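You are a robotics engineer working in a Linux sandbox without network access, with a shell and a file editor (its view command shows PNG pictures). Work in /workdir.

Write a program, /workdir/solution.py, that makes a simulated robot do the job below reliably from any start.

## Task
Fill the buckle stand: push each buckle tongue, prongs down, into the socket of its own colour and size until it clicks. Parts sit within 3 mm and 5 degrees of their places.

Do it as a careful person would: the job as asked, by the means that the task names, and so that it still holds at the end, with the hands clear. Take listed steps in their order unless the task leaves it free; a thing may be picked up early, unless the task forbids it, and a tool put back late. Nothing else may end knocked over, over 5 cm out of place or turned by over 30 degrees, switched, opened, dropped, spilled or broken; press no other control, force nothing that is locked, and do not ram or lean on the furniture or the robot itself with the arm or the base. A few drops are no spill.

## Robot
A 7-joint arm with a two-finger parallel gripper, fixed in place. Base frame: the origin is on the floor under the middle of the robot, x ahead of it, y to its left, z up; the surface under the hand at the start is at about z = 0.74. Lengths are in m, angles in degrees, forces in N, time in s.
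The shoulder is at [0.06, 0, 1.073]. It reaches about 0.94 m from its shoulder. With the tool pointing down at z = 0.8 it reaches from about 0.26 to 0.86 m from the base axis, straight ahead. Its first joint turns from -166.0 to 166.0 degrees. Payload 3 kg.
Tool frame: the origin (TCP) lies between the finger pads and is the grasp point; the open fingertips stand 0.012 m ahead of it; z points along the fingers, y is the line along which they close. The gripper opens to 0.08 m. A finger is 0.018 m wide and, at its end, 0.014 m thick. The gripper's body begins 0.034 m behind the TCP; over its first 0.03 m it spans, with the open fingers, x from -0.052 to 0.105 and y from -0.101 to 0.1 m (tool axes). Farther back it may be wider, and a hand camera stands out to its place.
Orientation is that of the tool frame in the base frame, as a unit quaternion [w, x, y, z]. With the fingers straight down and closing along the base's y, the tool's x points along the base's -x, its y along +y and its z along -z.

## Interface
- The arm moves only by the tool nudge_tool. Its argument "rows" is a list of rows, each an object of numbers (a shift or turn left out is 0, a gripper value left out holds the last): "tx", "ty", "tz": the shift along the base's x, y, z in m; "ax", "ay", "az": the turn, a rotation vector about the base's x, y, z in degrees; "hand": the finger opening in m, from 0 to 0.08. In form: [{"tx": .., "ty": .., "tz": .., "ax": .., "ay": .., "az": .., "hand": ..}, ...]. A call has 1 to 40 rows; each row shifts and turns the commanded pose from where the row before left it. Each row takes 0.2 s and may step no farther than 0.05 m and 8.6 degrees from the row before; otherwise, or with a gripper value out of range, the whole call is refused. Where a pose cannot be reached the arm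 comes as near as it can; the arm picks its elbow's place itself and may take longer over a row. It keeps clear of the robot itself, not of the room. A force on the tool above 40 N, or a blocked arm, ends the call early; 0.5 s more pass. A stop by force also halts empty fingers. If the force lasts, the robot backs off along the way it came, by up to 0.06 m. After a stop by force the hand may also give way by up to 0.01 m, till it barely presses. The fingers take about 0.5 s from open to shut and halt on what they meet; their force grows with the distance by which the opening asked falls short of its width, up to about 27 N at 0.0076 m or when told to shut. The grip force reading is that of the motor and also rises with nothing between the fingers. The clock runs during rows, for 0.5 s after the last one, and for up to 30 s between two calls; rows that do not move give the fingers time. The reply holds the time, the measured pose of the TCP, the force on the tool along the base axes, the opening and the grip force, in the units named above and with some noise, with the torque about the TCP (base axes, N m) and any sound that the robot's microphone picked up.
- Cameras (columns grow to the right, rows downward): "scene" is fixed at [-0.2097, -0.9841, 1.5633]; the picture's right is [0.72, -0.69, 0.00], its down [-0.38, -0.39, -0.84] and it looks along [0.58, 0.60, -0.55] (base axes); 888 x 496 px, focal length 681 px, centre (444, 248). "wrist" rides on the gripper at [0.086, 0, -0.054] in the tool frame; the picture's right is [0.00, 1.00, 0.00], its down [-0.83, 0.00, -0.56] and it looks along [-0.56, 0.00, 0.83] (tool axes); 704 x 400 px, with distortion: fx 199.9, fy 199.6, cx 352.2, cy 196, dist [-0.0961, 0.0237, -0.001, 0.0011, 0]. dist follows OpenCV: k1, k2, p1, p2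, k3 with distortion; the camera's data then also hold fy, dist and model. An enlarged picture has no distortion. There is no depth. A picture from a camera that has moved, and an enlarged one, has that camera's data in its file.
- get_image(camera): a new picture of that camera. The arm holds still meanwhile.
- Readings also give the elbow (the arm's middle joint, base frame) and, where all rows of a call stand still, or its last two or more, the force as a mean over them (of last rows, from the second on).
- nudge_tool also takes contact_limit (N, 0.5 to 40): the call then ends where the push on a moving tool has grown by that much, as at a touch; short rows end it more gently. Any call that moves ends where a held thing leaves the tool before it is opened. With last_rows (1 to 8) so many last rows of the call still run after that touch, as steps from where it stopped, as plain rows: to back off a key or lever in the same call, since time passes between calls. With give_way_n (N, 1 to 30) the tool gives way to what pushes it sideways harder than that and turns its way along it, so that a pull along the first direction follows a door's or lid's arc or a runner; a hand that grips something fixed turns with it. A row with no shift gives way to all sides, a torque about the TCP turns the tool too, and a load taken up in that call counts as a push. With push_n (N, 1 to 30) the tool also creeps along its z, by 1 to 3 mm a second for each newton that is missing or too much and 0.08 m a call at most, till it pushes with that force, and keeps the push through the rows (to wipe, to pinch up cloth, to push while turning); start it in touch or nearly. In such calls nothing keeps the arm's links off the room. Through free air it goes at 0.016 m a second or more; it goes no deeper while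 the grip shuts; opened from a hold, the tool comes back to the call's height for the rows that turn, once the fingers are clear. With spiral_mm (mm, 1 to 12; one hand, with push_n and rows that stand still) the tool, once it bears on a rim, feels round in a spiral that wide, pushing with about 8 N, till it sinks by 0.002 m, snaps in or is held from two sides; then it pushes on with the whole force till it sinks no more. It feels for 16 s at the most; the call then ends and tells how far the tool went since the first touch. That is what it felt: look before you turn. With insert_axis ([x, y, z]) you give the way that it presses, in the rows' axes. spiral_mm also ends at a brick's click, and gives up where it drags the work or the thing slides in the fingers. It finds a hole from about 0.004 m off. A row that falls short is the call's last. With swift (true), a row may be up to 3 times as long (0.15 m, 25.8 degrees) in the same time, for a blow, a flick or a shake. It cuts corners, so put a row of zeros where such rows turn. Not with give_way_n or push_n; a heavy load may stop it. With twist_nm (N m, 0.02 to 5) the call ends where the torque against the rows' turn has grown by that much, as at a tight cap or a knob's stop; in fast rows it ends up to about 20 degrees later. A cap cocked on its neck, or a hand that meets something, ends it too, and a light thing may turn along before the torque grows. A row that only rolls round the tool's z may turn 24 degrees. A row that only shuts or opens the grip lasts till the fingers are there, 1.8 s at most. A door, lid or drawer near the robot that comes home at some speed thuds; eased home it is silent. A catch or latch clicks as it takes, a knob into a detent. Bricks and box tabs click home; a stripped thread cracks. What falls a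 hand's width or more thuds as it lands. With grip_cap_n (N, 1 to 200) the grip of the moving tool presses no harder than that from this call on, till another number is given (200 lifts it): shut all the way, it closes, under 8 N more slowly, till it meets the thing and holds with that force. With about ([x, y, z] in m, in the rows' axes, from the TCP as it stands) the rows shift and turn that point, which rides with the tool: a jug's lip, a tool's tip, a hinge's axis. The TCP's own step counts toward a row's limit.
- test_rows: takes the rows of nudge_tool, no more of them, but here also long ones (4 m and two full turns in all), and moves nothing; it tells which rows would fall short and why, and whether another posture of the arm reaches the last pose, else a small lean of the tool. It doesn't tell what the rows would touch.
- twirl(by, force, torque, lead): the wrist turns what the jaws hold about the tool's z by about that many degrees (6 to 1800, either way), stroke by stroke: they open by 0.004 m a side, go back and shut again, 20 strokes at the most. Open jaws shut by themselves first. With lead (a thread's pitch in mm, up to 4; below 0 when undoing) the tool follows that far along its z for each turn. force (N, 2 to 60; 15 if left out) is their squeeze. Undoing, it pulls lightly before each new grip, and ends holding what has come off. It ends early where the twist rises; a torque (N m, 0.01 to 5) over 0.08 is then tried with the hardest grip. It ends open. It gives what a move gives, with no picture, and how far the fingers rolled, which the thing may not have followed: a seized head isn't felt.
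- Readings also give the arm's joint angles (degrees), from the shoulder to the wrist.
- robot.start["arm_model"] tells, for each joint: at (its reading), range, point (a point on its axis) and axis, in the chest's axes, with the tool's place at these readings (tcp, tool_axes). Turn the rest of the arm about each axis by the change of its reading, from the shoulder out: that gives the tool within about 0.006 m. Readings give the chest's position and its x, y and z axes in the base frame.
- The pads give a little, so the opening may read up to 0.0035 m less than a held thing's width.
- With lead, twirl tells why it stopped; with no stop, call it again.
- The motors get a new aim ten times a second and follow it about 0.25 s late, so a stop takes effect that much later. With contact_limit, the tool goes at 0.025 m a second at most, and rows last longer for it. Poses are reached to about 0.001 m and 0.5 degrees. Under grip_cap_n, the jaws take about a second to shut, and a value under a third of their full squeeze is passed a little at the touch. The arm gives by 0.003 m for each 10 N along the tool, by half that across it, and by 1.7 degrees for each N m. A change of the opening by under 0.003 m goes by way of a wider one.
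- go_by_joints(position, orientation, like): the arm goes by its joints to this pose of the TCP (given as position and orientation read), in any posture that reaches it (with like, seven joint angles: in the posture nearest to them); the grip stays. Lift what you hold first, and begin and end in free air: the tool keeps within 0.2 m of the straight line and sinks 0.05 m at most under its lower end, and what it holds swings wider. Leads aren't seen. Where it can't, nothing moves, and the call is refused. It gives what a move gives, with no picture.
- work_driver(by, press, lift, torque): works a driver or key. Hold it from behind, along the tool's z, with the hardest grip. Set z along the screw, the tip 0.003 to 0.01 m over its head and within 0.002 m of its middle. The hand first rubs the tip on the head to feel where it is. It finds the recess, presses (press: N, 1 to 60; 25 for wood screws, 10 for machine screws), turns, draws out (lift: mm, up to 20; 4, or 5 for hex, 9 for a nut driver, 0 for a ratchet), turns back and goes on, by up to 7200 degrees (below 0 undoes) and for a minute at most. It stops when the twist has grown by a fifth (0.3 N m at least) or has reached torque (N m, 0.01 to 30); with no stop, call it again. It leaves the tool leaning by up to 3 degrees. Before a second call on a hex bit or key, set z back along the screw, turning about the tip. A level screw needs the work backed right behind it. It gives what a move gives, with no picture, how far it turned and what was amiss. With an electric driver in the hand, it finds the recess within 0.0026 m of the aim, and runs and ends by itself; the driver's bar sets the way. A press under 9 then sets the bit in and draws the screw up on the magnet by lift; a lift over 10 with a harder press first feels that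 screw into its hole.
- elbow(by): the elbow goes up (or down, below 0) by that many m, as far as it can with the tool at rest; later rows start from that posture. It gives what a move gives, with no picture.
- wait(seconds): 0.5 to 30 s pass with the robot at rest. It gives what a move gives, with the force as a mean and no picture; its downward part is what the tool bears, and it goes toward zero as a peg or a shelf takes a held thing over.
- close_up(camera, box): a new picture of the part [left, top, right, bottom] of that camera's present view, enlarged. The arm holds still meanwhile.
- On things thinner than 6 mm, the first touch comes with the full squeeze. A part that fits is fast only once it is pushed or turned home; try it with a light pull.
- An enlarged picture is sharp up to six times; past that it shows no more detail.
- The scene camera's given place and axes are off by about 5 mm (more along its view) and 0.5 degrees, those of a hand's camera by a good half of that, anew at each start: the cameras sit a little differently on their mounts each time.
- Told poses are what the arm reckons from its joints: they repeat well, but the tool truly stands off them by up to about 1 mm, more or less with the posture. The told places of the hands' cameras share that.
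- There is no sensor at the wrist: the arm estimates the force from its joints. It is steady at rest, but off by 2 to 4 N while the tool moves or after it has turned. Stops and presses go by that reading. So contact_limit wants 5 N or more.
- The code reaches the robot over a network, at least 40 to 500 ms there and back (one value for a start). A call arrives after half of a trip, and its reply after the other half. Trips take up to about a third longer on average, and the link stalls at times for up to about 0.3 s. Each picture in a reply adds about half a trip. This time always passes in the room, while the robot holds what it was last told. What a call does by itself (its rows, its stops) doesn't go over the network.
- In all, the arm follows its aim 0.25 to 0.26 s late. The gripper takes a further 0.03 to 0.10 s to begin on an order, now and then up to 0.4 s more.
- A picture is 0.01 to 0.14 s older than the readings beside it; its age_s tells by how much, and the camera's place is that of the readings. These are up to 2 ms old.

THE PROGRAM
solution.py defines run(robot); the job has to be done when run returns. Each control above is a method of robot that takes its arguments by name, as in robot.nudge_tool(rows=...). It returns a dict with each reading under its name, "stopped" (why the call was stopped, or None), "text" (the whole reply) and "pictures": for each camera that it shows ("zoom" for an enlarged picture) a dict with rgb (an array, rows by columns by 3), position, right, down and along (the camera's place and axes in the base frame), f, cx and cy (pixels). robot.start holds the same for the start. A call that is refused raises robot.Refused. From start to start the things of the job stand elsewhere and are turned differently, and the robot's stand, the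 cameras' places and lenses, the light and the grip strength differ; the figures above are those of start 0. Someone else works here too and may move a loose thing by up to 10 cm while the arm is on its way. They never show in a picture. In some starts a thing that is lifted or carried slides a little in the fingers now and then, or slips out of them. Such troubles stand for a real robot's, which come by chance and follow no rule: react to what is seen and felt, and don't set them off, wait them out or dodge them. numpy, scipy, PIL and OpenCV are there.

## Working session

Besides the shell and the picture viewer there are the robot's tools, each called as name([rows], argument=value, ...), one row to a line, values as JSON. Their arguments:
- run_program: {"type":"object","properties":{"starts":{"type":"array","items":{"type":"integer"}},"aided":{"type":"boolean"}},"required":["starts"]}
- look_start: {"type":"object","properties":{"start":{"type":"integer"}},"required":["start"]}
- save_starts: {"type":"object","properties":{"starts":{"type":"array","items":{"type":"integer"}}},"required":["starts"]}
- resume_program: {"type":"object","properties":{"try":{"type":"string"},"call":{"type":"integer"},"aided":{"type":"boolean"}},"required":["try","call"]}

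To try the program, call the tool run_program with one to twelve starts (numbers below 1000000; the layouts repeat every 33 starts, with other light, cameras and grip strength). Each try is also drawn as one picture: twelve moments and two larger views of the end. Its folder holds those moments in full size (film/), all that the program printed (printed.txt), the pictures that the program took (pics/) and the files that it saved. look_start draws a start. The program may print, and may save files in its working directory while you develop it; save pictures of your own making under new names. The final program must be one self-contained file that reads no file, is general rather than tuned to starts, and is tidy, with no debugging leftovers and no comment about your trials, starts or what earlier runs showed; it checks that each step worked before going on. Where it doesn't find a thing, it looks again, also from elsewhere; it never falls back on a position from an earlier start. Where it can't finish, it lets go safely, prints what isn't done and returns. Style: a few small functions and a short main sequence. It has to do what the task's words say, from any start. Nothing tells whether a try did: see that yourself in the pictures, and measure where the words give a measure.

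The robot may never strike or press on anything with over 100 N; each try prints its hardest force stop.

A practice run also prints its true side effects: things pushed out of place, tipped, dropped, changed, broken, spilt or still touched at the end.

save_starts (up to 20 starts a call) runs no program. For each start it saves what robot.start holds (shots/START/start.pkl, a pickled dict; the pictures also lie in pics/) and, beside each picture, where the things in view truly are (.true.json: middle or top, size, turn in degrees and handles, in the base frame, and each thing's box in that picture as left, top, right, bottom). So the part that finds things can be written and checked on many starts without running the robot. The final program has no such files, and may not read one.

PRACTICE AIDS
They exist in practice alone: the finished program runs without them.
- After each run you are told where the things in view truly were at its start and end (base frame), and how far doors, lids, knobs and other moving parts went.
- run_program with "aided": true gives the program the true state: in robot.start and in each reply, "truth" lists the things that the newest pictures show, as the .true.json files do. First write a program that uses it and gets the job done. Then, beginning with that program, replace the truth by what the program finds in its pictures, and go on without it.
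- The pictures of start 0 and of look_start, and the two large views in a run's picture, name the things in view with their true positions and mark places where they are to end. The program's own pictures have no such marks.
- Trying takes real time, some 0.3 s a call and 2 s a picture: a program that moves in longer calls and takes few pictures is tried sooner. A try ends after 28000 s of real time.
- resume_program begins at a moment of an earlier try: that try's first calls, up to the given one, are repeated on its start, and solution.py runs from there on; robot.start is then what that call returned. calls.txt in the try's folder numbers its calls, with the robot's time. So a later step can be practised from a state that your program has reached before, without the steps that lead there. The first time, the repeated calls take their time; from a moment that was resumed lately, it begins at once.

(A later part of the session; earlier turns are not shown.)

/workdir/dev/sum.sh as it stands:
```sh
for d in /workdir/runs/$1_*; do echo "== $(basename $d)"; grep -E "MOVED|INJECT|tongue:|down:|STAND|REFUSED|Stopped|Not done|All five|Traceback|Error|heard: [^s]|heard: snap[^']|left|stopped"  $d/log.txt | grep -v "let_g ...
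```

run_program(starts=[1,8,14,20,10,16], aided=true)

```text
start 1: the program ran to its end; ended at 665 s after 419 calls; force stops 0; side effects: none; picture: runs/024_start1/film.png
truly, at the start (base frame, m): buckle stand middle [0.66, 0.377, 0.781], turned 130.0 degrees; orange buckle tongue middle [0.923, 0.132, 0.746], turned -18.0 degrees; green buckle tongue middle [0.458, 0.386, 0.746], turned -37.0 degrees; red buckle tongue middle [0.791, 0.123, 0.747], turned -32.0 degrees; blue buckle tongue middle [0.484, 0.535, 0.747], turned -52.0 degrees; black buckle tongue middle [0.58, 0.239, 0.748], turned -21.0 degrees
truly, at the end (base frame, m): buckle stand middle [0.66, 0.377, 0.781], turned 130.0 degrees; orange buckle tongue middle [0.745, 0.275, 0.805], turned -50.0 degrees; green buckle tongue middle [0.711, 0.315, 0.807], turned 130.0 degrees; red buckle tongue middle [0.674, 0.36, 0.81], turned 130.0 degrees; blue buckle tongue middle [0.632, 0.41, 0.812], turned 130.0 degrees; black buckle tongue middle [0.584, 0.466, 0.817], turned 130.0 degrees; leaflet middle [0.757, 0.529, 0.873], turned -47.0 degrees
Laying the orange tongue down: it has slipped out of the fingers
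The green tongue: it has slipped out of the fingers
The red tongue: it has slipped out of the fingers
The black tongue: it has slipped out of the fingers
Laying the black tongue down: it has slipped out of the fingers
All five tongues are home.

start 8: the program ran to its end; ended at 446 s after 328 calls; force stops 0; side effects: none; picture: runs/024_start8/film.png
truly, at the start (base frame, m): buckle stand middle [0.538, 0.34, 0.781], turned -40.0 degrees; orange buckle tongue middle [0.649, -0.032, 0.746], turned -32.0 degrees; green buckle tongue middle [0.34, 0.473, 0.746], turned -76.0 degrees; red buckle tongue middle [0.772, 0.081, 0.747], turned -99.0 degrees; blue buckle tongue middle [0.378, 0.595, 0.747], turned -60.0 degrees; black buckle tongue middle [0.55, 0.141, 0.748], turned -55.0 degrees
truly, at the end (base frame, m): buckle stand middle [0.538, 0.34, 0.781], turned -40.0 degrees; orange buckle tongue middle [0.436, 0.425, 0.805], turned 141.0 degrees; green buckle tongue middle [0.477, 0.392, 0.807], turned 140.0 degrees; red buckle tongue middle [0.521, 0.354, 0.81], turned 140.0 degrees; blue buckle tongue middle [0.376, 0.282, 0.769], turned -48.0 degrees; black buckle tongue middle [0.628, 0.265, 0.817], turned 140.0 degrees; leaflet middle [0.739, 0.401, 0.873], turned -43.0 degrees
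The blue tongue: it has slipped out of the fingers
Laying the blue tongue down: there is no clear way
The blue tongue: the hand touched something on its way down
The blue tongue: the hand touched something on its way down
The blue tongue: the hand touched something on its way down
The blue tongue: the hand touched something on its way down
The blue tongue: the hand touched something on its way down
The blue tongue: the hand touched something on its way down
Not done. Sockets still to fill: blue.

start 14: the program ran to its end; ended at 497 s after 362 calls; force stops 0; side effects: none; picture: runs/024_start14/film.png
truly, at the start (base frame, m): buckle stand middle [0.623, -0.23, 0.781], turned -93.0 degrees; orange buckle tongue middle [0.448, -0.445, 0.746], turned -30.0 degrees; green buckle tongue middle [0.45, 0.12, 0.746], turned -99.0 degrees; red buckle tongue middle [0.711, -0.477, 0.747], turned -120.0 degrees; blue buckle tongue middle [0.676, 0.171, 0.747], turned -102.0 degrees; black buckle tongue middle [0.482, -0.26, 0.748], turned -59.0 degrees; leaflet middle [0.808, -0.205, 0.873], turned -88.0 degrees
truly, at the end (base frame, m): buckle stand middle [0.623, -0.23, 0.781], turned -93.0 degrees; orange buckle tongue middle [0.63, -0.097, 0.805], turned -92.0 degrees; green buckle tongue middle [0.627, -0.15, 0.807], turned 87.0 degrees; red buckle tongue middle [0.624, -0.208, 0.81], turned 88.0 degrees; blue buckle tongue middle [0.621, -0.273, 0.812], turned 87.0 degrees; black buckle tongue middle [0.618, -0.347, 0.817], turned 87.0 degrees; leaflet middle [0.808, -0.205, 0.873], turned -88.0 degrees
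The orange tongue: it has slipped out of the fingers
The green tongue: it has slipped out of the fingers
The blue tongue: the tongue has turned in the fingers
Laying the blue tongue down: it has slipped out of the fingers
All five tongues are home.

start 20: the program ran to its end; ended at 2770 s after 1589 calls; force stops 0; side effects: buckle red on the floor; picture: runs/024_start20/film.png
truly, at the start (base frame, m): buckle stand middle [0.563, 0.562, 0.781], turned -43.0 degrees; orange buckle tongue middle [0.668, 0.272, 0.746], turned 8.0 degrees; green buckle tongue middle [0.275, 0.574, 0.746], turned -70.0 degrees; red buckle tongue middle [0.812, 0.331, 0.747], turned -56.0 degrees; blue buckle tongue middle [0.362, 0.716, 0.747], turned -16.0 degrees; black buckle tongue middle [0.481, 0.423, 0.748], turned -17.0 degrees
truly, at the end (base frame, m): buckle stand middle [0.563, 0.562, 0.781], turned -43.0 degrees; orange buckle tongue middle [0.595, 0.45, 0.758], turned 164.0 degrees; green buckle tongue middle [0.504, 0.618, 0.807], turned 137.0 degrees; red buckle tongue middle [0.161, 0.497, 0.007], turned 129.0 degrees; blue buckle tongue middle [0.417, 0.591, 0.769], turned -148.0 degrees; black buckle tongue middle [0.648, 0.482, 0.817], turned 136.0 degrees; leaflet middle [0.671, 0.69, 0.873], turned -43.0 degrees
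The orange tongue: it has slipped out of the fingers
The orange tongue: the tongue was not found
The orange tongue: the tongue keeps moving
The orange tongue: the tongue keeps moving
The red tongue: it has slipped out of the fingers
Laying the red tongue down: the arm was stopped on its way
The red tongue: it has slipped out of the fingers
The red tongue: the tongue was not found
The red tongue: the tongue was not found
The blue tongue: it has slipped out of the fingers
The blue tongue: the hand cannot get at the tongue
The blue tongue: the hand cannot get at the tongue
The blue tongue: the hand cannot get at the tongue
The orange tongue: the tongue keeps moving
The orange tongue: the tongue keeps moving
The orange tongue: the tongue keeps moving
The orange tongue: the tongue keeps moving
The red tongue: the tongue was not found
The red tongue: the tongue was not found
The red tongue: the tongue was not found
The red tongue: the tongue was not found
The blue tongue: the hand cannot get at the tongue
The blue tongue: the hand cannot get at the tongue
The blue tongue: the hand cannot get at the tongue
The blue tongue: the hand cannot get at the tongue
Not done. Sockets still to fill: orange, red, blue.

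start 10: the program ran to its end; ended at 464 s after 286 calls; force stops 0; side effects: none; picture: runs/024_start10/film.png
truly, at the start (base frame, m): buckle stand middle [0.698, 0.266, 0.781], turned -36.0 degrees; orange buckle tongue middle [0.71, 0.025, 0.746], turned 7.0 degrees; green buckle tongue middle [0.426, 0.295, 0.746], turned -26.0 degrees; red buckle tongue middle [0.851, 0.107, 0.747], turned -47.0 degrees; blue buckle tongue middle [0.527, 0.55, 0.747], turned -35.0 degrees; black buckle tongue middle [0.569, 0.149, 0.748], turned -61.0 degrees
truly, at the end (base frame, m): buckle stand middle [0.698, 0.266, 0.781], turned -36.0 degrees; orange buckle tongue middle [0.59, 0.343, 0.805], turned 145.0 degrees; green buckle tongue middle [0.633, 0.313, 0.807], turned 144.0 degrees; red buckle tongue middle [0.68, 0.278, 0.81], turned 144.0 degrees; blue buckle tongue middle [0.733, 0.24, 0.812], turned 144.0 degrees; black buckle tongue middle [0.793, 0.197, 0.817], turned 144.0 degrees; leaflet middle [0.819, 0.423, 0.873], turned -45.0 degrees
The orange tongue: it has slipped out of the fingers
The green tongue: it has slipped out of the fingers
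The red tongue: it has slipped out of the fingers
All five tongues are home.

start 16: the program ran to its end; ended at 529 s after 306 calls; force stops 0; side effects: none; picture: runs/024_start16/film.png
truly, at the start (base frame, m): buckle stand middle [0.686, 0.224, 0.781], turned -49.0 degrees; orange buckle tongue middle [0.804, -0.078, 0.746], turned -43.0 degrees; green buckle tongue middle [0.437, 0.355, 0.746], turned -59.0 degrees; red buckle tongue middle [0.9, -0.039, 0.747], turned -56.0 degrees; blue buckle tongue middle [0.466, 0.272, 0.747], turned -60.0 degrees; black buckle tongue middle [0.58, 0.089, 0.748], turned -86.0 degrees
truly, at the end (base frame, m): buckle stand middle [0.686, 0.224, 0.781], turned -49.0 degrees; orange buckle tongue middle [0.598, 0.324, 0.805], turned -48.0 degrees; green buckle tongue middle [0.633, 0.285, 0.807], turned 132.0 degrees; red buckle tongue middle [0.987, -0.018, 0.747], turned -139.0 degrees; blue buckle tongue middle [0.714, 0.192, 0.812], turned 132.0 degrees; black buckle tongue middle [0.763, 0.136, 0.817], turned 132.0 degrees; leaflet middle [0.814, 0.337, 0.873], turned -45.0 degrees
The orange tongue: it has slipped out of the fingers
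Laying the orange tongue down: it has slipped out of the fingers
The orange tongue: the hand cannot get at the tongue
The orange tongue: the hand cannot get at the tongue
The red tongue: it has slipped out of the fingers
The red tongue: the fingers shut on nothing
The red tongue: the hand cannot get at the tongue
The red tongue: the hand cannot get at the tongue
The red tongue: the hand cannot get at the tongue
The red tongue: the hand cannot get at the tongue
The red tongue: the hand cannot get at the tongue
The red tongue: the hand cannot get at the tongue
Not done. Sockets still to fill: red.
```

```bash
cd /workdir; n=$(grep -n "INJECT drop blue" runs/024_start8/log.txt | head -1 | cut -d: -f1); sed -n "$n,$((n+62))p" runs/024_start8/log.txt | cut -c1-260
```

```text
   INJECT drop blue at leaflet [-0.062 -0.245  0.163] stand [ 0.037 -0.164  0.164]
   INJECT  0.0
186 t243 travel/swing/swing [ 49 13 -18 136 128 20 -140] p[0.5238 0.2565 0.8854] e[ 0.4 0.1 -0.2] F[ 1.2 -3.9 2. ] g0.0 q[ 49 13 -18 136 127 20 -139]   
The blue tongue: it has slipped out of the fingers
   187 scene pick/spot_t/spot_t stand unseen
   188 scene pick/spot_t/spot_t guess blue 0.41 at [0.3784 0.2823 0.7686] up [ 0. -0. -1.] yaw -98.1 true [0.378, 0.281, 0.769] -48.0 180
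   190 wrist pick/find_t/spot_t/spot_t guess black 0.12 at [0.4972 0.3086 0.7713] up [0. 0. 1.] yaw -258.3 true [0.55, 0.141, 0.748] -55.0 90
   191 scene pick/find_t/spot_t/spot_t stand unseen
   192 scene pick/find_t/spot_t/spot_t guess blue 0.42 at [0.3777 0.2849 0.7649] up [ 0. -0. -1.] yaw -95.6 true [0.378, 0.281, 0.769] -48.0 180
193 t254 pick/find_t/viewpo/grip 1x{hand0.08} p[0.5237 0.2563 0.8857] e[ 0.3 -0.1 0.1] F[ 0.9 -3.2 1. ] g0.0799 q[ 49 13 -18 136 128 20 -140]   
194 t256 pick/find_t/viewpo/lookou/travel/swing/swing [ 49 11 -21 138 97 26 -112] p[0.5336 0.2449 0.8983] e[ 0.3 0.1 -0.7] F[-0.8 -5.5 0.4] g0.0799 q[ 45 11 -18 138 96 25 -111]   
195 t257 pick/find_t/viewpo/lookou/travel/swing/swing [ 48 10 -25 136 67 32 -84] p[0.5434 0.233 0.9125] e[ 0.2 0.4 -0.2] F[-0.8 -4. 0. ] g0.0799 q[ 44 10 -21 136 66 32 -84]   
196 t259 pick/find_t/viewpo/lookou/travel/swing/swing [ 48 10 -27 132 37 38 -57] p[0.5529 0.221 0.9262] e[-0.2 0.5 -0.1] F[ 0. -3.8 1.7] g0.0799 q[ 48 10 -26 132 37 38 -56]   
197 t260 pick/find_t/viewpo/lookou/travel/swing/swing [ 49 11 -27 127 7 43 -29] p[0.5634 0.2082 0.94 ] e[ 0.5 -0.1 0. ] F[-1. -1.5 1.6] g0.0799 q[ 50 11 -27 127 7 43 -29]   
   199 wrist pick/find_t/spot_t/spot_t guess blue 0.61 at [0.378  0.2816 0.7713] up [ 0.  0. -1.] yaw -217.1 true [0.378, 0.281, 0.769] -48.0 180
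200 t265 pick/grip 1x{hand0.0635} p[0.5634 0.2084 0.94 ] e[0.5 0.1 0. ] F[-0.5 -1.5 0.8] g0.0629 q[ 50 11 -27 127 7 43 -29]   
201 t266 pick/travel/swing/swing [ 47 1 -31 138 6 52 -29] p[0.4942 0.1353 0.9393] e[ 0.2 -0.7 -0.4] F[ 0.7 -3.2 -1.1] g0.0629 q[ 46 0 -30 138 6 52 -29]   
202 t268 pick/travel/swing/swing [ 41 -1 -20 145 2 46 -64] p[0.4475 0.1541 0.9078] e[-0.3 -0.2 0.3] F[-0.7 -2.4 -1.4] g0.0629 q[ 47 -1 -26 145 2 46 -65]   
203 t270 pick/travel/swing/swing [ 35 -1 -8 153 -3 39 -100] p[0.4018 0.1728 0.8749] e[ 0.3 0.2 -0.4] F[ 1.2 -3.9 -1.2] g0.0629 q[ 50 -2 -22 152 -4 39 -99]   
204 t272 pick/travel/swing/swing [ 30 0 4 159 -7 31 -136] p[0.3551 0.1912 0.8431] e[-0.2 0.2 0. ] F[ 0.6 -1.5 -1.3] g0.0629 q[ 52 0 -18 159 -8 31 -135]   
205 t273 pick/travel/swing/swing [ 24 4 16 163 -12 22 -171] p[0.3087 0.2094 0.8104] e[-0.3 0.1 -0.5] F[ 1.3 -3.6 1.2] g0.0629 q[ 24 4 16 163 -12 22 -171]   
206 t275 pick/travel/swing/swing [ 24 13 15 151 -12 17 -171] p[0.378 0.2823 0.8109] e[0. 0.6 0. ] F[-1.2 -2.4 0.8] g0.0629 q[ 23 13 16 151 -13 17 -170]   
   207 wrist pick/find_t/spot_t/spot_t stand unseen
   208 wrist pick/find_t/spot_t/spot_t guess blue 0.72 at [0.3764 0.2809 0.7696] up [-0.01  0.   -1.  ] yaw 74.3 true [0.378, 0.281, 0.769] -48.0 180
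209 t278 pick/move/move 1x{tx-0.0015, ty-0.0008, tz-0.025, ax-0.1965, ay-0.2894, az0.3385} p[0.3767 0.2809 0.7856] e[ 0.2 0. -0.3] F[-1. -2.7 0.8] g0.0629 q[ 26 18 12 150 -18 13 -167]   
210 t281 pick/move/move 7x{tz-0.0036}{contact_limit8} p[0.3761 0.2811 0.7635] e[-0.4 0.2 2.6] F[-1.2 0.1 0.2] g0.0629 q[ 28 22 9 149 -21 10 -164] stopped in row 7: the force on the tool changed by as much as was asked; the commanded pose now lies on the ro  
211 t282 pick/grip 1x{hand0.0} p[0.3765 0.2813 0.7637] e[-0. 0.4 0.2] F[-2.3 0.4 0.5] g0.0454 q[ 28 22 9 149 -21 10 -164]   
   212 wrist pick guess blue 0.57 at [0.376  0.2829 0.7697] up [-0.01 -0.   -1.  ] yaw 8.1 true [0.377, 0.282, 0.769] -48.0 180
213 t286 pick/move/move 2x{tz0.0237} p[0.3761 0.2803 0.8105] e[-0.4 -0.6 -0.4] F[-0.7 1.1 -1.1] g0.0454 q[ 21 13 17 151 -14 17 -170]   
   214 wrist pick/measur fit blue 0.77 moved [ 0.  -0.  -0.1] [1.3 0.  0.2]
   held [ 2.  -1.  -2.2] lean -88.6 x [ 0.013 -1.    -0.001] tries 1 best 0.77
Laying the blue tongue down: there is no clear way
215 t290 let_go/lay_do/move/move 18x{tx-0.0001, tz-0.0028}{contact_limit6} p[0.3752 0.2811 0.7639] e[0.5 1. 4.1] F[-2.7 -2.3 4.7] g0.0454 q[ 27 22 10 149 -23 10 -163] stopped in row 18: the force on the tool changed by as much as was asked; the commanded pose 
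216 t291 let_go/lay_do/grip 1x{hand0.0634} p[0.3753 0.2811 0.7638] e[ 0.4 0.9 -0.1] F[-0.7 -2.2 0.8] g0.0634 q[ 27 22 10 149 -23 10 -163]   
217 t292 let_go/move/move 2x{tx0.0002, ty0.0005, tz0.0249, ax0.0544, ay-0.0527} p[0.3748 0.2809 0.8134] e[-0.5 -0.2 -0.4] F[ 0.3 -0.8 -0.2] g0.0634 q[ 20 13 19 151 -15 17 -169]   
   219 scene pick/spot_t/spot_t guess blue 0.42 at [0.3763 0.2863 0.7646] up [ 0. -0. -1.] yaw -134.2 true [0.376, 0.282, 0.769] -48.0 180
   220 wrist pick/find_t/spot_t/spot_t stand unseen
   221 wrist pick/find_t/spot_t/spot_t guess blue 0.72 at [0.3749 0.2821 0.7696] up [-0.01  0.   -1.  ] yaw 70.7 true [0.376, 0.282, 0.769] -48.0 180
222 t301 pick/travel/swing/swing [ 19 8 20 158 -15 20 -169] p[0.3399 0.2441 0.8134] e[-0.2 -0.5 -0.1] F[ 2.9 0.6 -1.4] g0.0634 q[ 19 8 20 158 -15 20 -169]   
223 t302 pick/travel/swing/swing [ 17 9 21 157 -17 19 -167] p[0.3403 0.2463 0.8094] e[-0.2 0.4 0.2] F[ 0.5 -1.1 0.2] g0.0634 q[ 20 9 19 157 -16 20 -168]   
224 t303 pick/travel/swing/swing [ 18 14 21 151 -17 17 -167] p[0.3749 0.2819 0.8095] e[-0.1 -0.2 0.3] F[ 1. -2.5 1.3] g0.0634 q[ 19 14 20 151 -16 17 -168]   
   225 wrist pick/find_t/spot_t/spot_t stand unseen
   226 wrist pick/find_t/spot_t/spot_t guess blue 0.71 at [0.3748 0.2819 0.7697] up [-0.  0. -1.] yaw 62.8 true [0.376, 0.282, 0.769] -48.0 180
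227 t306 pick/move/move 1x{tx-0.0001, ty-0.0002, tz-0.025, ay0.0694, az-0.2136} p[0.3753 0.2824 0.7843] e[0.4 0.5 0.1] F[ 0.4 -3.3 2.3] g0.0634 q[ 22 18 15 150 -22 13 -163]   
228 t309 pick/move/move 7x{tz-0.0036}{contact_limit8} p[0.3754 0.2825 0.7637] e[0.5 0.6 4.5] F[ 0.4 0.1 -2.6] g0.0634 q[ 25 22 11 148 -25 10 -160] stopped in row 7: the force on the tool changed by as much as was asked; the commanded pose now lies on the ro  
The blue tongue: the hand touched something on its way down
229 t310 let_go/move/move 2x{tx0.0002, ty0.0003, tz0.025, ax0.103, ay-0.122, az0.0981} p[0.3748 0.2823 0.8134] e[-0.6 -0.2 -0.3] F[ 0.2 1.2 -4.9] g0.0634 q[ 17 13 22 151 -17 17 -167]   
   231 scene pick/spot_t/spot_t guess blue 0.42 at [0.3763 0.2865 0.7646] up [ 0. -0. -1.] yaw -122.1 true [0.376, 0.282, 0.769] -48.0 180
   232 wrist pick/find_t/spot_t/spot_t stand unseen
   233 wrist pick/find_t/spot_t/spot_t guess blue 0.73 at [0.375  0.2823 0.7698] up [-0.01  0.   -1.  ] yaw 49.6 true [0.376, 0.282, 0.769] -48.0 180
234 t317 pick/travel/swing/swing [ 18 14 21 151 -17 17 -167] p[0.3749 0.2823 0.8094] e[-0.2 0. -0. ] F[ 0.8 2.8 -2.4] g0.0634 q[ 17 14 21 151 -18 16 -166]   
   235 wrist pick/find_t/spot_t/spot_t stand unseen
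   236 wrist pick/find_t/spot_t/spot_t guess blue 0.71 at [0.3749 0.2825 0.7696] up [-0.  0. -1.] yaw 82.6 true [0.376, 0.282, 0.769] -48.0 180
237 t320 pick/move/move 1x{tx-0.0001, ty0.0002, tz-0.025, ax0.1657, ay-0.1239} p[0.375 0.2825 0.7843] e[-0. 0.1 -0.1] F[ 0.9 2.3 -1.1] g0.0634 q[ 21 19 16 150 -24 13 -162]   
238 t322 pick/move/move 7x{tz-0.0036}{contact_limit8} p[0.3753 0.2831 0.7634] e[0.3 0.7 4. ] F[-1.2 -0.9 -1.4] g0.0634 q[ 24 23 12 148 -27 10 -159] stopped in row 7: the force on the tool changed by as much as was asked; the commanded pose now lies on the ro  
The blue tongue: the hand touched something on its way down
239 t323 let_go/move/move 2x{tx0.0001, ty0.0003, tz0.025, ay-0.0992, az0.1032} p[0.3751 0.2826 0.8131] e[-0.2 -0.5 -0.3] F[ 0.3 -1.3 -2.5] g0.0634 q[ 15 13 23 151 -18 17 -166]   
   241 scene pick/spot_t/spot_t guess blue 0.44 at [0.3764 0.2865 0.7646] up [ 0. -0. -1.] yaw -135.1 true [0.376, 0.282, 0.769] -48.0 180
   242 scene pick/spot_t/spot_t guess black 0.66 at [0.5491 0.1402 0.748 ] up [-0.01  1.   -0.01] yaw -55.3 true [0.55, 0.141, 0.748] -55.0 90
243 t329 pick/grip 1x{hand0.0755} p[0.3752 0.2827 0.8133] e[-0.1 -0.4 -0.1] F[-0.4 -1.1 -1.5] g0.0754 q[ 15 13 23 151 -18 17 -166]   
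244 t330 pick/travel/swing/swing [ 15 3 24 164 -18 22 -166] p[0.3057 0.2104 0.8141] e[-0.3 0.1 0.3] F[ 0. -1. -2.3] g0.0754 q[ 15 3 24 164 -18 22 -167]   
245 t332 pick/travel/swing/swing [ 17 4 14 161 14 25 -128] p[0.3366 0.1782 0.8125] e[ 0.2 -0.6 0.2] F[-2.1 -1.3 -0.7] g0.0754 q[ 10 4 21 161 14 26 -128]   
246 t334 pick/travel/swing/swing [ 20 5 4 160 47 26 -90] p[0.3671 0.1468 0.8104] e[ 0.3 -0.4 -0.4] F[-1.9 -2.7 -0.7] g0.0754 q[ 15 6 9 160 46 26 -90]   
```

```bash
cd /workdir; bash dev/sum.sh 024 170 | sed -n '/start20/,/start8/p' | head -70
```

```text
== 024_start20
   INJECT belief orange 0.068
   INJECT drop orange at leaflet [ 0.01  -0.161  0.086] stand [ 0.002 -0.093  0.086]
   INJECT  0.0
The orange tongue: it has slipped out of the fingers
The orange tongue: the tongue was not found
The orange tongue: the tongue keeps moving
The orange tongue: the tongue keeps moving
   INJECT belief green 0.055
   INJECT drop red at leaflet [ 0.055 -0.171  0.102] stand [ 0.047 -0.103  0.104]
   INJECT  0.0
The red tongue: it has slipped out of the fingers
526 t862 let_go/lay_do/travel/swing/swing [ 64 35 -7 103 -25 55 -52] p[0.4658 0.485 0.8432] e[25.7 -0.8 -1.8] F[ 0.3 -1. 0.8] g0.0108 q[ 63 34 -9 108 -30 43 -64] the held
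Laying the red tongue down: the arm was stopped on its way
527 t868 let_go/lay_do/move/move 29x{tz-0.003}{contact_limit6} p[0.4669 0.4851 0.7559] e[ 1.1 0.1 -0.3] F[ 0.5 1.3 -0.5] g0.0 q[ 63 44 -10 104 -33 36 -59]   ['heard: thud
The red tongue: it has slipped out of the fingers
The red tongue: the tongue was not found
The red tongue: the tongue was not found
   INJECT belief blue 0.063
   INJECT drop blue at leaflet [-0.038 -0.176  0.097] stand [-0.045 -0.108  0.098]
   INJECT  0.0
The blue tongue: it has slipped out of the fingers
The blue tongue: the hand cannot get at the tongue
The blue tongue: the hand cannot get at the tongue
The blue tongue: the hand cannot get at the tongue
   INJECT belief black 0.078
The orange tongue: the tongue keeps moving
The orange tongue: the tongue keeps moving
The orange tongue: the tongue keeps moving
The orange tongue: the tongue keeps moving
The red tongue: the tongue was not found
The red tongue: the tongue was not found
The red tongue: the tongue was not found
The red tongue: the tongue was not found
The blue tongue: the hand cannot get at the tongue
The blue tongue: the hand cannot get at the tongue
The blue tongue: the hand cannot get at the tongue
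The blue tongue: the hand cannot get at the tongue
Not done. Sockets still to fill: orange, red, blue.
== 024_start8
```

```bash
cd /workdir; grep -E "guess orange|keeps" runs/024_start20/log.txt | head -24 | cut -c1-200; grep -E "^526 " runs/024_start20/log.txt; n=$(grep -n "INJECT drop red" runs/024_start20/log.txt | head -1 | cut -d: -f1); sed -n "$n,$((n+45))p" runs/024_start20/log.txt | grep -v "swing \[" | cut -c1-230;  grep -E "guess blue" runs/024_start20/log.txt | sed -n 4,10p | cut -c1-200
```

```text
   19 scene survey/survey/spot_t/spot_t guess orange 0.33 at [0.2937 0.4391 0.7592] up [ 0.  0. -1.] yaw -227.7 true [0.668, 0.272, 0.746] 8.0 90
   20 scene survey/survey/spot_t/spot_t guess orange 0.96 at [0.6675 0.2742 0.7451] up [-0.  1.  0.] yaw 7.6 true [0.668, 0.272, 0.746] 8.0 90
   23 scene pick/spot_t/spot_t guess orange 0.96 at [0.6675 0.2742 0.7451] up [-0.  1.  0.] yaw 7.6 true [0.668, 0.272, 0.746] 8.0 90
   29 wrist pick/find_t/spot_t/spot_t guess orange 0.63 at [0.6677 0.2731 0.7461] up [-0.  1.  0.] yaw 7.7 true [0.668, 0.272, 0.746] 8.0 90
   32 wrist pick/find_t/spot_t/spot_t guess orange 0.94 at [0.668  0.2736 0.7471] up [ 0.  1. -0.] yaw 7.6 true [0.668, 0.272, 0.746] 8.0 90
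   36 wrist pick guess orange 0.93 at [0.6679 0.2736 0.7467] up [0. 1. 0.] yaw 7.6 true [0.668, 0.272, 0.746] 8.0 90
   45 scene pick/spot_t/spot_t guess orange 0.49 at [0.5912 0.4614 0.7455] up [-0.  1. -0.] yaw -14.3 true [0.592, 0.453, 0.758] 158.0 123
   46 scene pick/spot_t/spot_t guess orange 0.33 at [0.2937 0.4391 0.7592] up [ 0.  0. -1.] yaw -223.8 true [0.592, 0.453, 0.758] 158.0 123
   48 wrist pick/find_t/spot_t/spot_t guess orange 0.34 at [0.6134 0.4442 0.7458] up [-0.  1.  0.] yaw -91.3 true [0.592, 0.453, 0.758] 158.0 123
   51 scene pick/find_t/spot_t/spot_t guess orange 0.49 at [0.5912 0.4615 0.7456] up [-0.  1. -0.] yaw -14.3 true [0.592, 0.453, 0.758] 158.0 123
   52 scene pick/find_t/spot_t/spot_t guess orange 0.33 at [0.2938 0.439  0.7592] up [ 0.  0. -1.] yaw -224.0 true [0.592, 0.453, 0.758] 158.0 123
   57 wrist pick/find_t/spot_t/spot_t guess orange 0.44 at [0.6008 0.4557 0.7465] up [ 0.  1. -0.] yaw -42.0 true [0.592, 0.453, 0.758] 158.0 123
   59 scene pick/find_t/spot_t/spot_t guess orange 0.48 at [0.5912 0.4611 0.746 ] up [-0.  1. -0.] yaw -14.3 true [0.592, 0.453, 0.758] 158.0 123
   60 scene pick/find_t/spot_t/spot_t guess orange 0.33 at [0.2939 0.4387 0.7591] up [ 0.  0. -1.] yaw -204.4 true [0.592, 0.453, 0.758] 158.0 123
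   64 wrist pick/find_t/spot_t/spot_t guess orange 0.30 at [0.5956 0.4517 0.7532] up [-1.  0. -0.] yaw -56.4 true [0.592, 0.453, 0.758] 158.0 123
   67 scene pick/find_t/spot_t/spot_t guess orange 0.48 at [0.5912 0.461  0.746 ] up [-0.  1. -0.] yaw -14.3 true [0.592, 0.453, 0.758] 158.0 123
   68 scene pick/find_t/spot_t/spot_t guess orange 0.33 at [0.294  0.4387 0.7591] up [ 0.  0. -1.] yaw -210.9 true [0.592, 0.453, 0.758] 158.0 123
   73 wrist pick/find_t/spot_t/spot_t guess orange 0.52 at [0.5936 0.4568 0.7505] up [-0.  1. -0.] yaw -21.4 true [0.592, 0.453, 0.758] 158.0 123
   79 wrist pick/find_t/spot_t/spot_t guess orange 0.36 at [0.5928 0.4565 0.7476] up [0. 1. 0.] yaw -22.6 true [0.592, 0.453, 0.758] 158.0 123
   82 scene pick/find_t/spot_t/spot_t guess orange 0.33 at [0.2939 0.4387 0.7591] up [ 0.  0. -1.] yaw -213.8 true [0.592, 0.453, 0.758] 158.0 123
   88 wrist pick/find_t/spot_t/spot_t guess orange 0.43 at [0.6008 0.4555 0.7466] up [ 0.  1. -0.] yaw -41.8 true [0.592, 0.453, 0.758] 158.0 123
   90 scene pick/find_t/spot_t/spot_t guess orange 0.48 at [0.5912 0.4614 0.7456] up [-0.  1. -0.] yaw -14.3 true [0.592, 0.453, 0.758] 158.0 123
   91 scene pick/find_t/spot_t/spot_t guess orange 0.33 at [0.2939 0.4388 0.7591] up [ 0.  0. -1.] yaw -222.1 true [0.592, 0.453, 0.758] 158.0 123
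   95 wrist pick/find_t/spot_t/spot_t guess orange 0.41 at [0.5994 0.4454 0.746 ] up [-0.  1. -0.] yaw -57.4 true [0.592, 0.453, 0.758] 158.0 123
526 t862 let_go/lay_do/travel/swing/swing [ 64 35 -7 103 -25 55 -52] p[0.4658 0.485 0.8432] e[25.7 -0.8 -1.8] F[ 0.3 -1. 0.8] g0.0108 q[ 63 34 -9 108 -30 43 -64] the held thing left the tool; the commanded pose is now the measured one  ['stopped: the held thing left the tool; the commanded pose is now the measured one']
   INJECT drop red at leaflet [ 0.055 -0.171  0.102] stand [ 0.047 -0.103  0.104]
   INJECT  0.0
The red tongue: it has slipped out of the fingers
   509 scene pick/spot_t/spot_t guess red 0.91 at [0.5376 0.4808 0.7471] up [ 0.  1. -0.] yaw 67.5 true [0.537, 0.48, 0.747] 68.0 90
510 t838 pick/grip 1x{hand0.0796} p[0.4632 0.4902 0.8762] e[-0.3 -0.1 -0. ] F[ 4.7 -4.6 -2.1] g0.0794 q[ 89 36 -31 111 124 1 -99]   
   517 wrist pick/find_t/spot_t/spot_t guess red 0.96 at [0.538  0.4819 0.7479] up [ 0.  1. -0.] yaw 67.7 true [0.537, 0.48, 0.747] 68.0 90
518 t851 pick/move/move 1x{tx0.0004, ty0.0011, tz-0.025, ax-0.2759, az0.1514} p[0.5351 0.478 0.7822] e[ 0.2 -0.4 0.8] F[ 4.8 -6.7 -2.2] g0.0794 q[ 64 46 -24 110 -45 -3 -106]   
519 t853 pick/move/move 7x{tz-0.0036}{contact_limit8} p[0.5346 0.4778 0.7563] e[-0.3 -0.6 -0.1] F[ 0.2 -0.7 0.7] g0.0794 q[ 65 50 -26 108 -45 -6 -104]   
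520 t854 pick/grip 1x{hand0.0} p[0.5347 0.4787 0.756 ] e[-0.2 0.3 -0.4] F[ 0.7 -0.7 0.7] g0.0605 q[ 65 50 -26 108 -45 -6 -104]   
   521 wrist pick guess red 0.83 at [0.538  0.4836 0.748 ] up [ 0.  1. -0.] yaw 67.7 true [0.537, 0.481, 0.747] 68.0 90
522 t857 pick/move/move 2x{tz0.025} p[0.5344 0.4779 0.8054] e[-0.5 -0.5 -1. ] F[ 0.3 -0.9 1.1] g0.0605 q[ 62 42 -22 112 -46 -1 -108]   
   523 wrist pick/measur fit red 0.80 moved [-0.1 -0.2 -0. ] [ 0.6 -0.1  0.1]
   held [ 0.6 -0.1 10.4] lean -146.6 x [ 0.606 -0.706  0.367] tries 1 best 0.80
Laying the red tongue down: the arm was stopped on its way
527 t868 let_go/lay_do/move/move 29x{tz-0.003}{contact_limit6} p[0.4669 0.4851 0.7559] e[ 1.1 0.1 -0.3] F[ 0.5 1.3 -0.5] g0.0 q[ 63 44 -10 104 -33 36 -59]   ['heard: thud']
The red tongue: it has slipped out of the fingers
   529 wrist pick/find_t/spot_t/spot_t stand unseen
531 t873 pick/find_t/viewpo/grip 1x{hand0.08} p[0.4671 0.4853 0.7567] e[1.3 0.3 0.5] F[ 0.5 1.6 -0.2] g0.0798 q[ 63 44 -10 104 -33 36 -59]   
   538 wrist pick/find_t/spot_t/spot_t stand unseen
   539 wrist pick/find_t/spot_t/spot_t guess black 0.17 at [0.5996 0.4823 0.7463] up [0. 1. 0.] yaw -132.0 true [0.481, 0.423, 0.748] -17.0 90
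   544 wrist pick/find_t/spot_t/spot_t stand unseen
   545 scene pick/find_t/spot_t/spot_t stand unseen
   550 wrist pick/find_t/spot_t/spot_t guess orange 0.26 at [0.6075 0.44   0.7454] up [-0.  1.  0.] yaw -101.2 true [0.595, 0.45, 0.758] 164.0 124
   599 wrist pick/find_t/spot_t/spot_t guess blue 1.00 at [0.3619 0.7177 0.7478] up [ 0.  1. -0.] yaw -16.3 true [0.362, 0.716, 0.747] -16.0 90
   603 wrist pick guess blue 0.99 at [0.3618 0.7182 0.7482] up [-0.  1.  0.] yaw -16.3 true [0.362, 0.716, 0.747] -16.0 90
   616 wrist pick/find_t/spot_t/spot_t guess blue 0.71 at [0.4176 0.5915 0.7695] up [-0.   -0.01 -1.  ] yaw -148.6 true [0.417, 0.591, 0.769] -148.0 180
   619 wrist pick/find_t/spot_t/spot_t guess blue 0.70 at [0.4177 0.5917 0.7694] up [ 0.   -0.01 -1.  ] yaw -149.6 true [0.417, 0.591, 0.769] -148.0 180
   622 wrist pick/find_t/spot_t/spot_t guess blue 0.71 at [0.4176 0.5917 0.7694] up [ 0.   -0.01 -1.  ] yaw -150.0 true [0.417, 0.591, 0.769] -148.0 180
   633 wrist pick/find_t/spot_t/spot_t guess blue 0.79 at [0.4176 0.5921 0.7701] up [-0. -0. -1.] yaw -108.3 true [0.417, 0.591, 0.769] -148.0 180
   638 wrist pick/find_t/spot_t/spot_t guess blue 0.76 at [0.4178 0.5921 0.7695] up [-0. -0. -1.] yaw -88.0 true [0.417, 0.591, 0.769] -148.0 180
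```

```bash
cd /workdir; n=$(grep -n "INJECT drop red" runs/024_start16/log.txt | head -1 | cut -d: -f1); sed -n "$((n-3)),$((n+40))p" runs/024_start16/log.txt | cut -c1-230; bash dev/sum.sh 024 170 | sed -n '/start16/,/start20/p' | head -12
```

```text
135 t207 pick/move/move 2x{tz0.025} p[ 0.8795 -0.0516 0.806 ] e[-0.8 -0. -0.3] F[ 0.4 -1.6 -1.8] g0.0393 q[-1 61 -6 70 76 31 82]   
   136 wrist pick/measur fit red 0.86 moved [-0.   0.3 -0.1] [-1.   0.1 -0. ]
   held [ 9.3 -1.2 21.2] lean 46.0 x [0.004 1.    0.003] tries 1 best 0.86
   INJECT drop red at leaflet [ 0.322 -0.107  0.057] stand [ 0.337 -0.013  0.059]
   INJECT  0.0
139 t211 travel/swing/swing [-2 56 -8 79 75 33 82] p[ 0.844 -0.0858 0.8052] e[-0.1 -0.1 -0.3] F[ 0.2 1.7 -2. ] g0.0 q[-3 56 -8 79 75 33 81]   
The red tongue: it has slipped out of the fingers
   140 scene pick/spot_t/spot_t stand unseen
   141 scene pick/spot_t/spot_t guess red 0.91 at [ 0.9415 -0.009   0.7461] up [ 0.  1. -0.] yaw -242.1 true [0.943, -0.008, 0.747] -62.0 90
142 t225 pick/grip 1x{hand0.0796} p[ 0.844 -0.0858 0.8054] e[-0.1 -0.1 -0.1] F[ 0.1 0.7 -2. ] g0.0792 q[-3 56 -8 79 75 33 82]   
143 t226 pick/travel/swing/swing [-1 58 -8 75 58 29 46] p[ 0.8591 -0.0736 0.8058] e[-0.3 -0.7 -0.2] F[-0.4 0.3 -1.4] g0.0792 q[ 0 58 -8 75 58 30 46]   
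144 t228 pick/travel/swing/swing [ 1 61 -8 72 40 26 11] p[ 0.8745 -0.0591 0.8056] e[-0.4 0.3 -0.5] F[-0.7 -3.8 -1.3] g0.0792 q[ 2 61 -8 72 41 26 10]   
145 t229 pick/travel/swing/swing [ 3 63 -8 69 22 23 -24] p[ 0.8905 -0.0457 0.806 ] e[ 0.2 0.2 -0.1] F[-0.7 -3.7 -2. ] g0.0792 q[ 3 63 -8 68 23 23 -25]   
146 t231 pick/travel/swing/swing [ 4 66 -9 65 5 19 -59] p[ 0.9061 -0.0324 0.8063] e[ 0.3 -0. 0.1] F[ 0.3 -5.5 -2.2] g0.0792 q[ 3 66 -8 65 3 20 -59]   
147 t233 pick/travel/swing/swing [ 4 69 -10 61 -13 15 -95] p[ 0.9215 -0.0193 0.8059] e[ 0.3 -0.4 -0.4] F[ 0.8 -4.6 -2.2] g0.0792 q[ 3 69 -8 61 -17 16 -92]   
148 t234 pick/travel/swing/swing [ 4 74 -11 55 -30 11 -130] p[ 0.9367 -0.0057 0.8064] e[ 0. -0.3 0.1] F[ 0. -5.8 -2.7] g0.0792 q[ 3 74 -9 55 -33 11 -129]   
   149 wrist pick/find_t/spot_t/spot_t stand unseen
   150 wrist pick/find_t/spot_t/spot_t guess red 0.90 at [ 0.9421 -0.0086  0.7469] up [0. 1. 0.] yaw -242.3 true [0.943, -0.008, 0.747] -62.0 90
151 t236 pick/move/move 1x{tx0.0006, ty0.0005, tz-0.025, ax-0.104, ay-0.248, az-0.1346} p[ 0.9371 -0.0047 0.7813] e[-0.1 0.2 -0. ] F[ 0.7 -6.3 -3.4] g0.0792 q[ 3 78 -10 50 -33 11 -128]   
152 t238 pick/move/move 7x{tz-0.0036}{contact_limit8} p[ 0.937 -0.0049 0.7565] e[-0.2 -0. 0.2] F[-1. 2. -0.1] g0.0792 q[ 3 83 -10 44 -32 12 -128]   
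   153 MOVED red [0.943, -0.008, 0.747] -62.0 -> [0.987, -0.018, 0.747] -139.0 tilt 90
153 t239 pick/grip 1x{hand0.0} p[ 0.937 -0.0048 0.7565] e[-0.2 0.1 0.2] F[-0.9 1.7 -0.2] g0.0 q[ 3 83 -10 44 -32 12 -128]   
The red tongue: the fingers shut on nothing
154 t240 let_go/grip 1x{hand0.052} p[ 0.937 -0.0048 0.7565] e[-0.2 0.1 0.2] F[-0.7 1.7 -0.2] g0.0525 q[ 3 83 -10 44 -32 12 -128]   
155 t241 let_go/move/move 2x{tx-0.0001, tz0.0251, az0.073} p[ 0.9366 -0.0046 0.8056] e[-0.4 0.2 -0.9] F[-0.6 1.2 0.6] g0.0525 q[ 4 74 -10 55 -34 11 -128]   
   156 scene pick/spot_t/spot_t stand unseen
   157 scene pick/spot_t/spot_t guess red 0.88 at [ 0.9844 -0.0198  0.7479] up [ 0.    1.   -0.01] yaw 41.3 true [0.987, -0.018, 0.747] -139.0 90
The red tongue: the hand cannot get at the tongue
   158 scene pick/spot_t/spot_t stand unseen
   159 scene pick/spot_t/spot_t guess red 0.89 at [ 0.9843 -0.02    0.7481] up [ 0.    1.   -0.01] yaw 41.3 true [0.987, -0.018, 0.747] -139.0 90
The red tongue: the hand cannot get at the tongue
   160 scene pick/spot_t/spot_t stand unseen
   161 wrist pick/find_t/spot_t/spot_t stand unseen
   162 scene pick/find_t/spot_t/spot_t stand unseen
163 t288 pick/find_t/viewpo/grip 1x{hand0.08} p[ 0.9367 -0.0048 0.8057] e[-0.3 0. -0.8] F[-0.9 2.3 0.8] g0.0801 q[ 4 74 -10 55 -34 11 -128]   
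164 t289 pick/find_t/viewpo/lookou/travel/swing/swing [ 9 48 -6 85 -22 28 -95] p[0.8345 0.0464 0.8502] e[-0.5 -0.8 -0.4] F[-0.5 1.8 -0.4] g0.0801 q[ 9 48 -5 86 -23 28 -95]   
165 t291 pick/find_t/viewpo/lookou/travel/swing/swing [ 12 32 -3 103 -11 39 -63] p[0.7333 0.0988 0.8951] e[ 0.1 -0. -0.2] F[-0.3 1. 1.7] g0.0801 q[ 12 32 -3 103 -11 39 -63]   
166 t292 pick/find_t/viewpo/lookou/travel/swing/swing [ 15 16 -1 117 0 46 -30] p[0.6308 0.1509 0.9399] e[-0.7 0.4 -0.1] F[-0.4 2. 0.8] g0.0801 q[ 17 16 -3 118 1 46 -31]   
   168 wrist pick/find_t/spot_t/spot_t guess blue 0.95 at [0.4646 0.2705 0.747 ] up [ 0.01  1.   -0.01] yaw -59.7 true [0.466, 0.272, 0.747] -60.0 90
169 t295 pick/grip 1x{hand0.0635} p[0.6311 0.1505 0.9398] e[-0.4 -0. -0.2] F[-0.9 2.3 0.8] g0.0639 q[ 17 16 -3 117 1 46 -31]   
170 t296 pick/travel/swing/swing [ 7 15 15 126 -35 43 -38] p[0.5848 0.1778 0.9067] e[ 0.4 -0. 0.1] F[0.4 1.1 1.1] g0.0639 q[ 8 15 15 126 -35 43 -38]   
171 t298 pick/travel/swing/swing [ -5 16 32 136 -72 37 -45] p[0.5377 0.2047 0.8734] e[-0.1 -0.1 0.2] F[-1.1 0.7 0.4] g0.0639 q[ -4 15 30 136 -71 37 -46]   
172 t300 pick/travel/swing/swing [ -21 21 47 142 -109 30 -52] p[0.4914 0.2311 0.8397] e[ 0.3 -0.6 -0.2] F[-1.9 0.6 2.9] g0.0639 q[ -19 20 45 142 -109 30 -51]   
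173 t301 pick/travel/swing/swing [ -34 35 56 143 -146 27 -59] p[0.4444 0.259 0.8065] e[-0. 0.3 0. ] F[ 0.1 1. -0.1] g0.0639 q[ -32 34 55 143 -147 27 -57]   
== 024_start16
   INJECT drop orange in align stand [-0.134 -0.061  0.108]
   INJECT  0.0
The orange tongue: it has slipped out of the fingers
   57 MOVED orange [0.618, 0.194, 0.754] 126.0 -> [0.619, 0.194, 0.754] -40.0 tilt 90
   INJECT drop orange at leaflet [ 0.066 -0.222  0.101] stand [ 0.088 -0.144  0.103]
   INJECT  0.0
Laying the orange tongue down: it has slipped out of the fingers
The orange tongue: the hand cannot get at the tongue
The orange tongue: the hand cannot get at the tongue
   INJECT belief red 0.063
   INJECT drop red at leaflet [ 0.322 -0.107  0.057] stand [ 0.337 -0.013  0.059]
```

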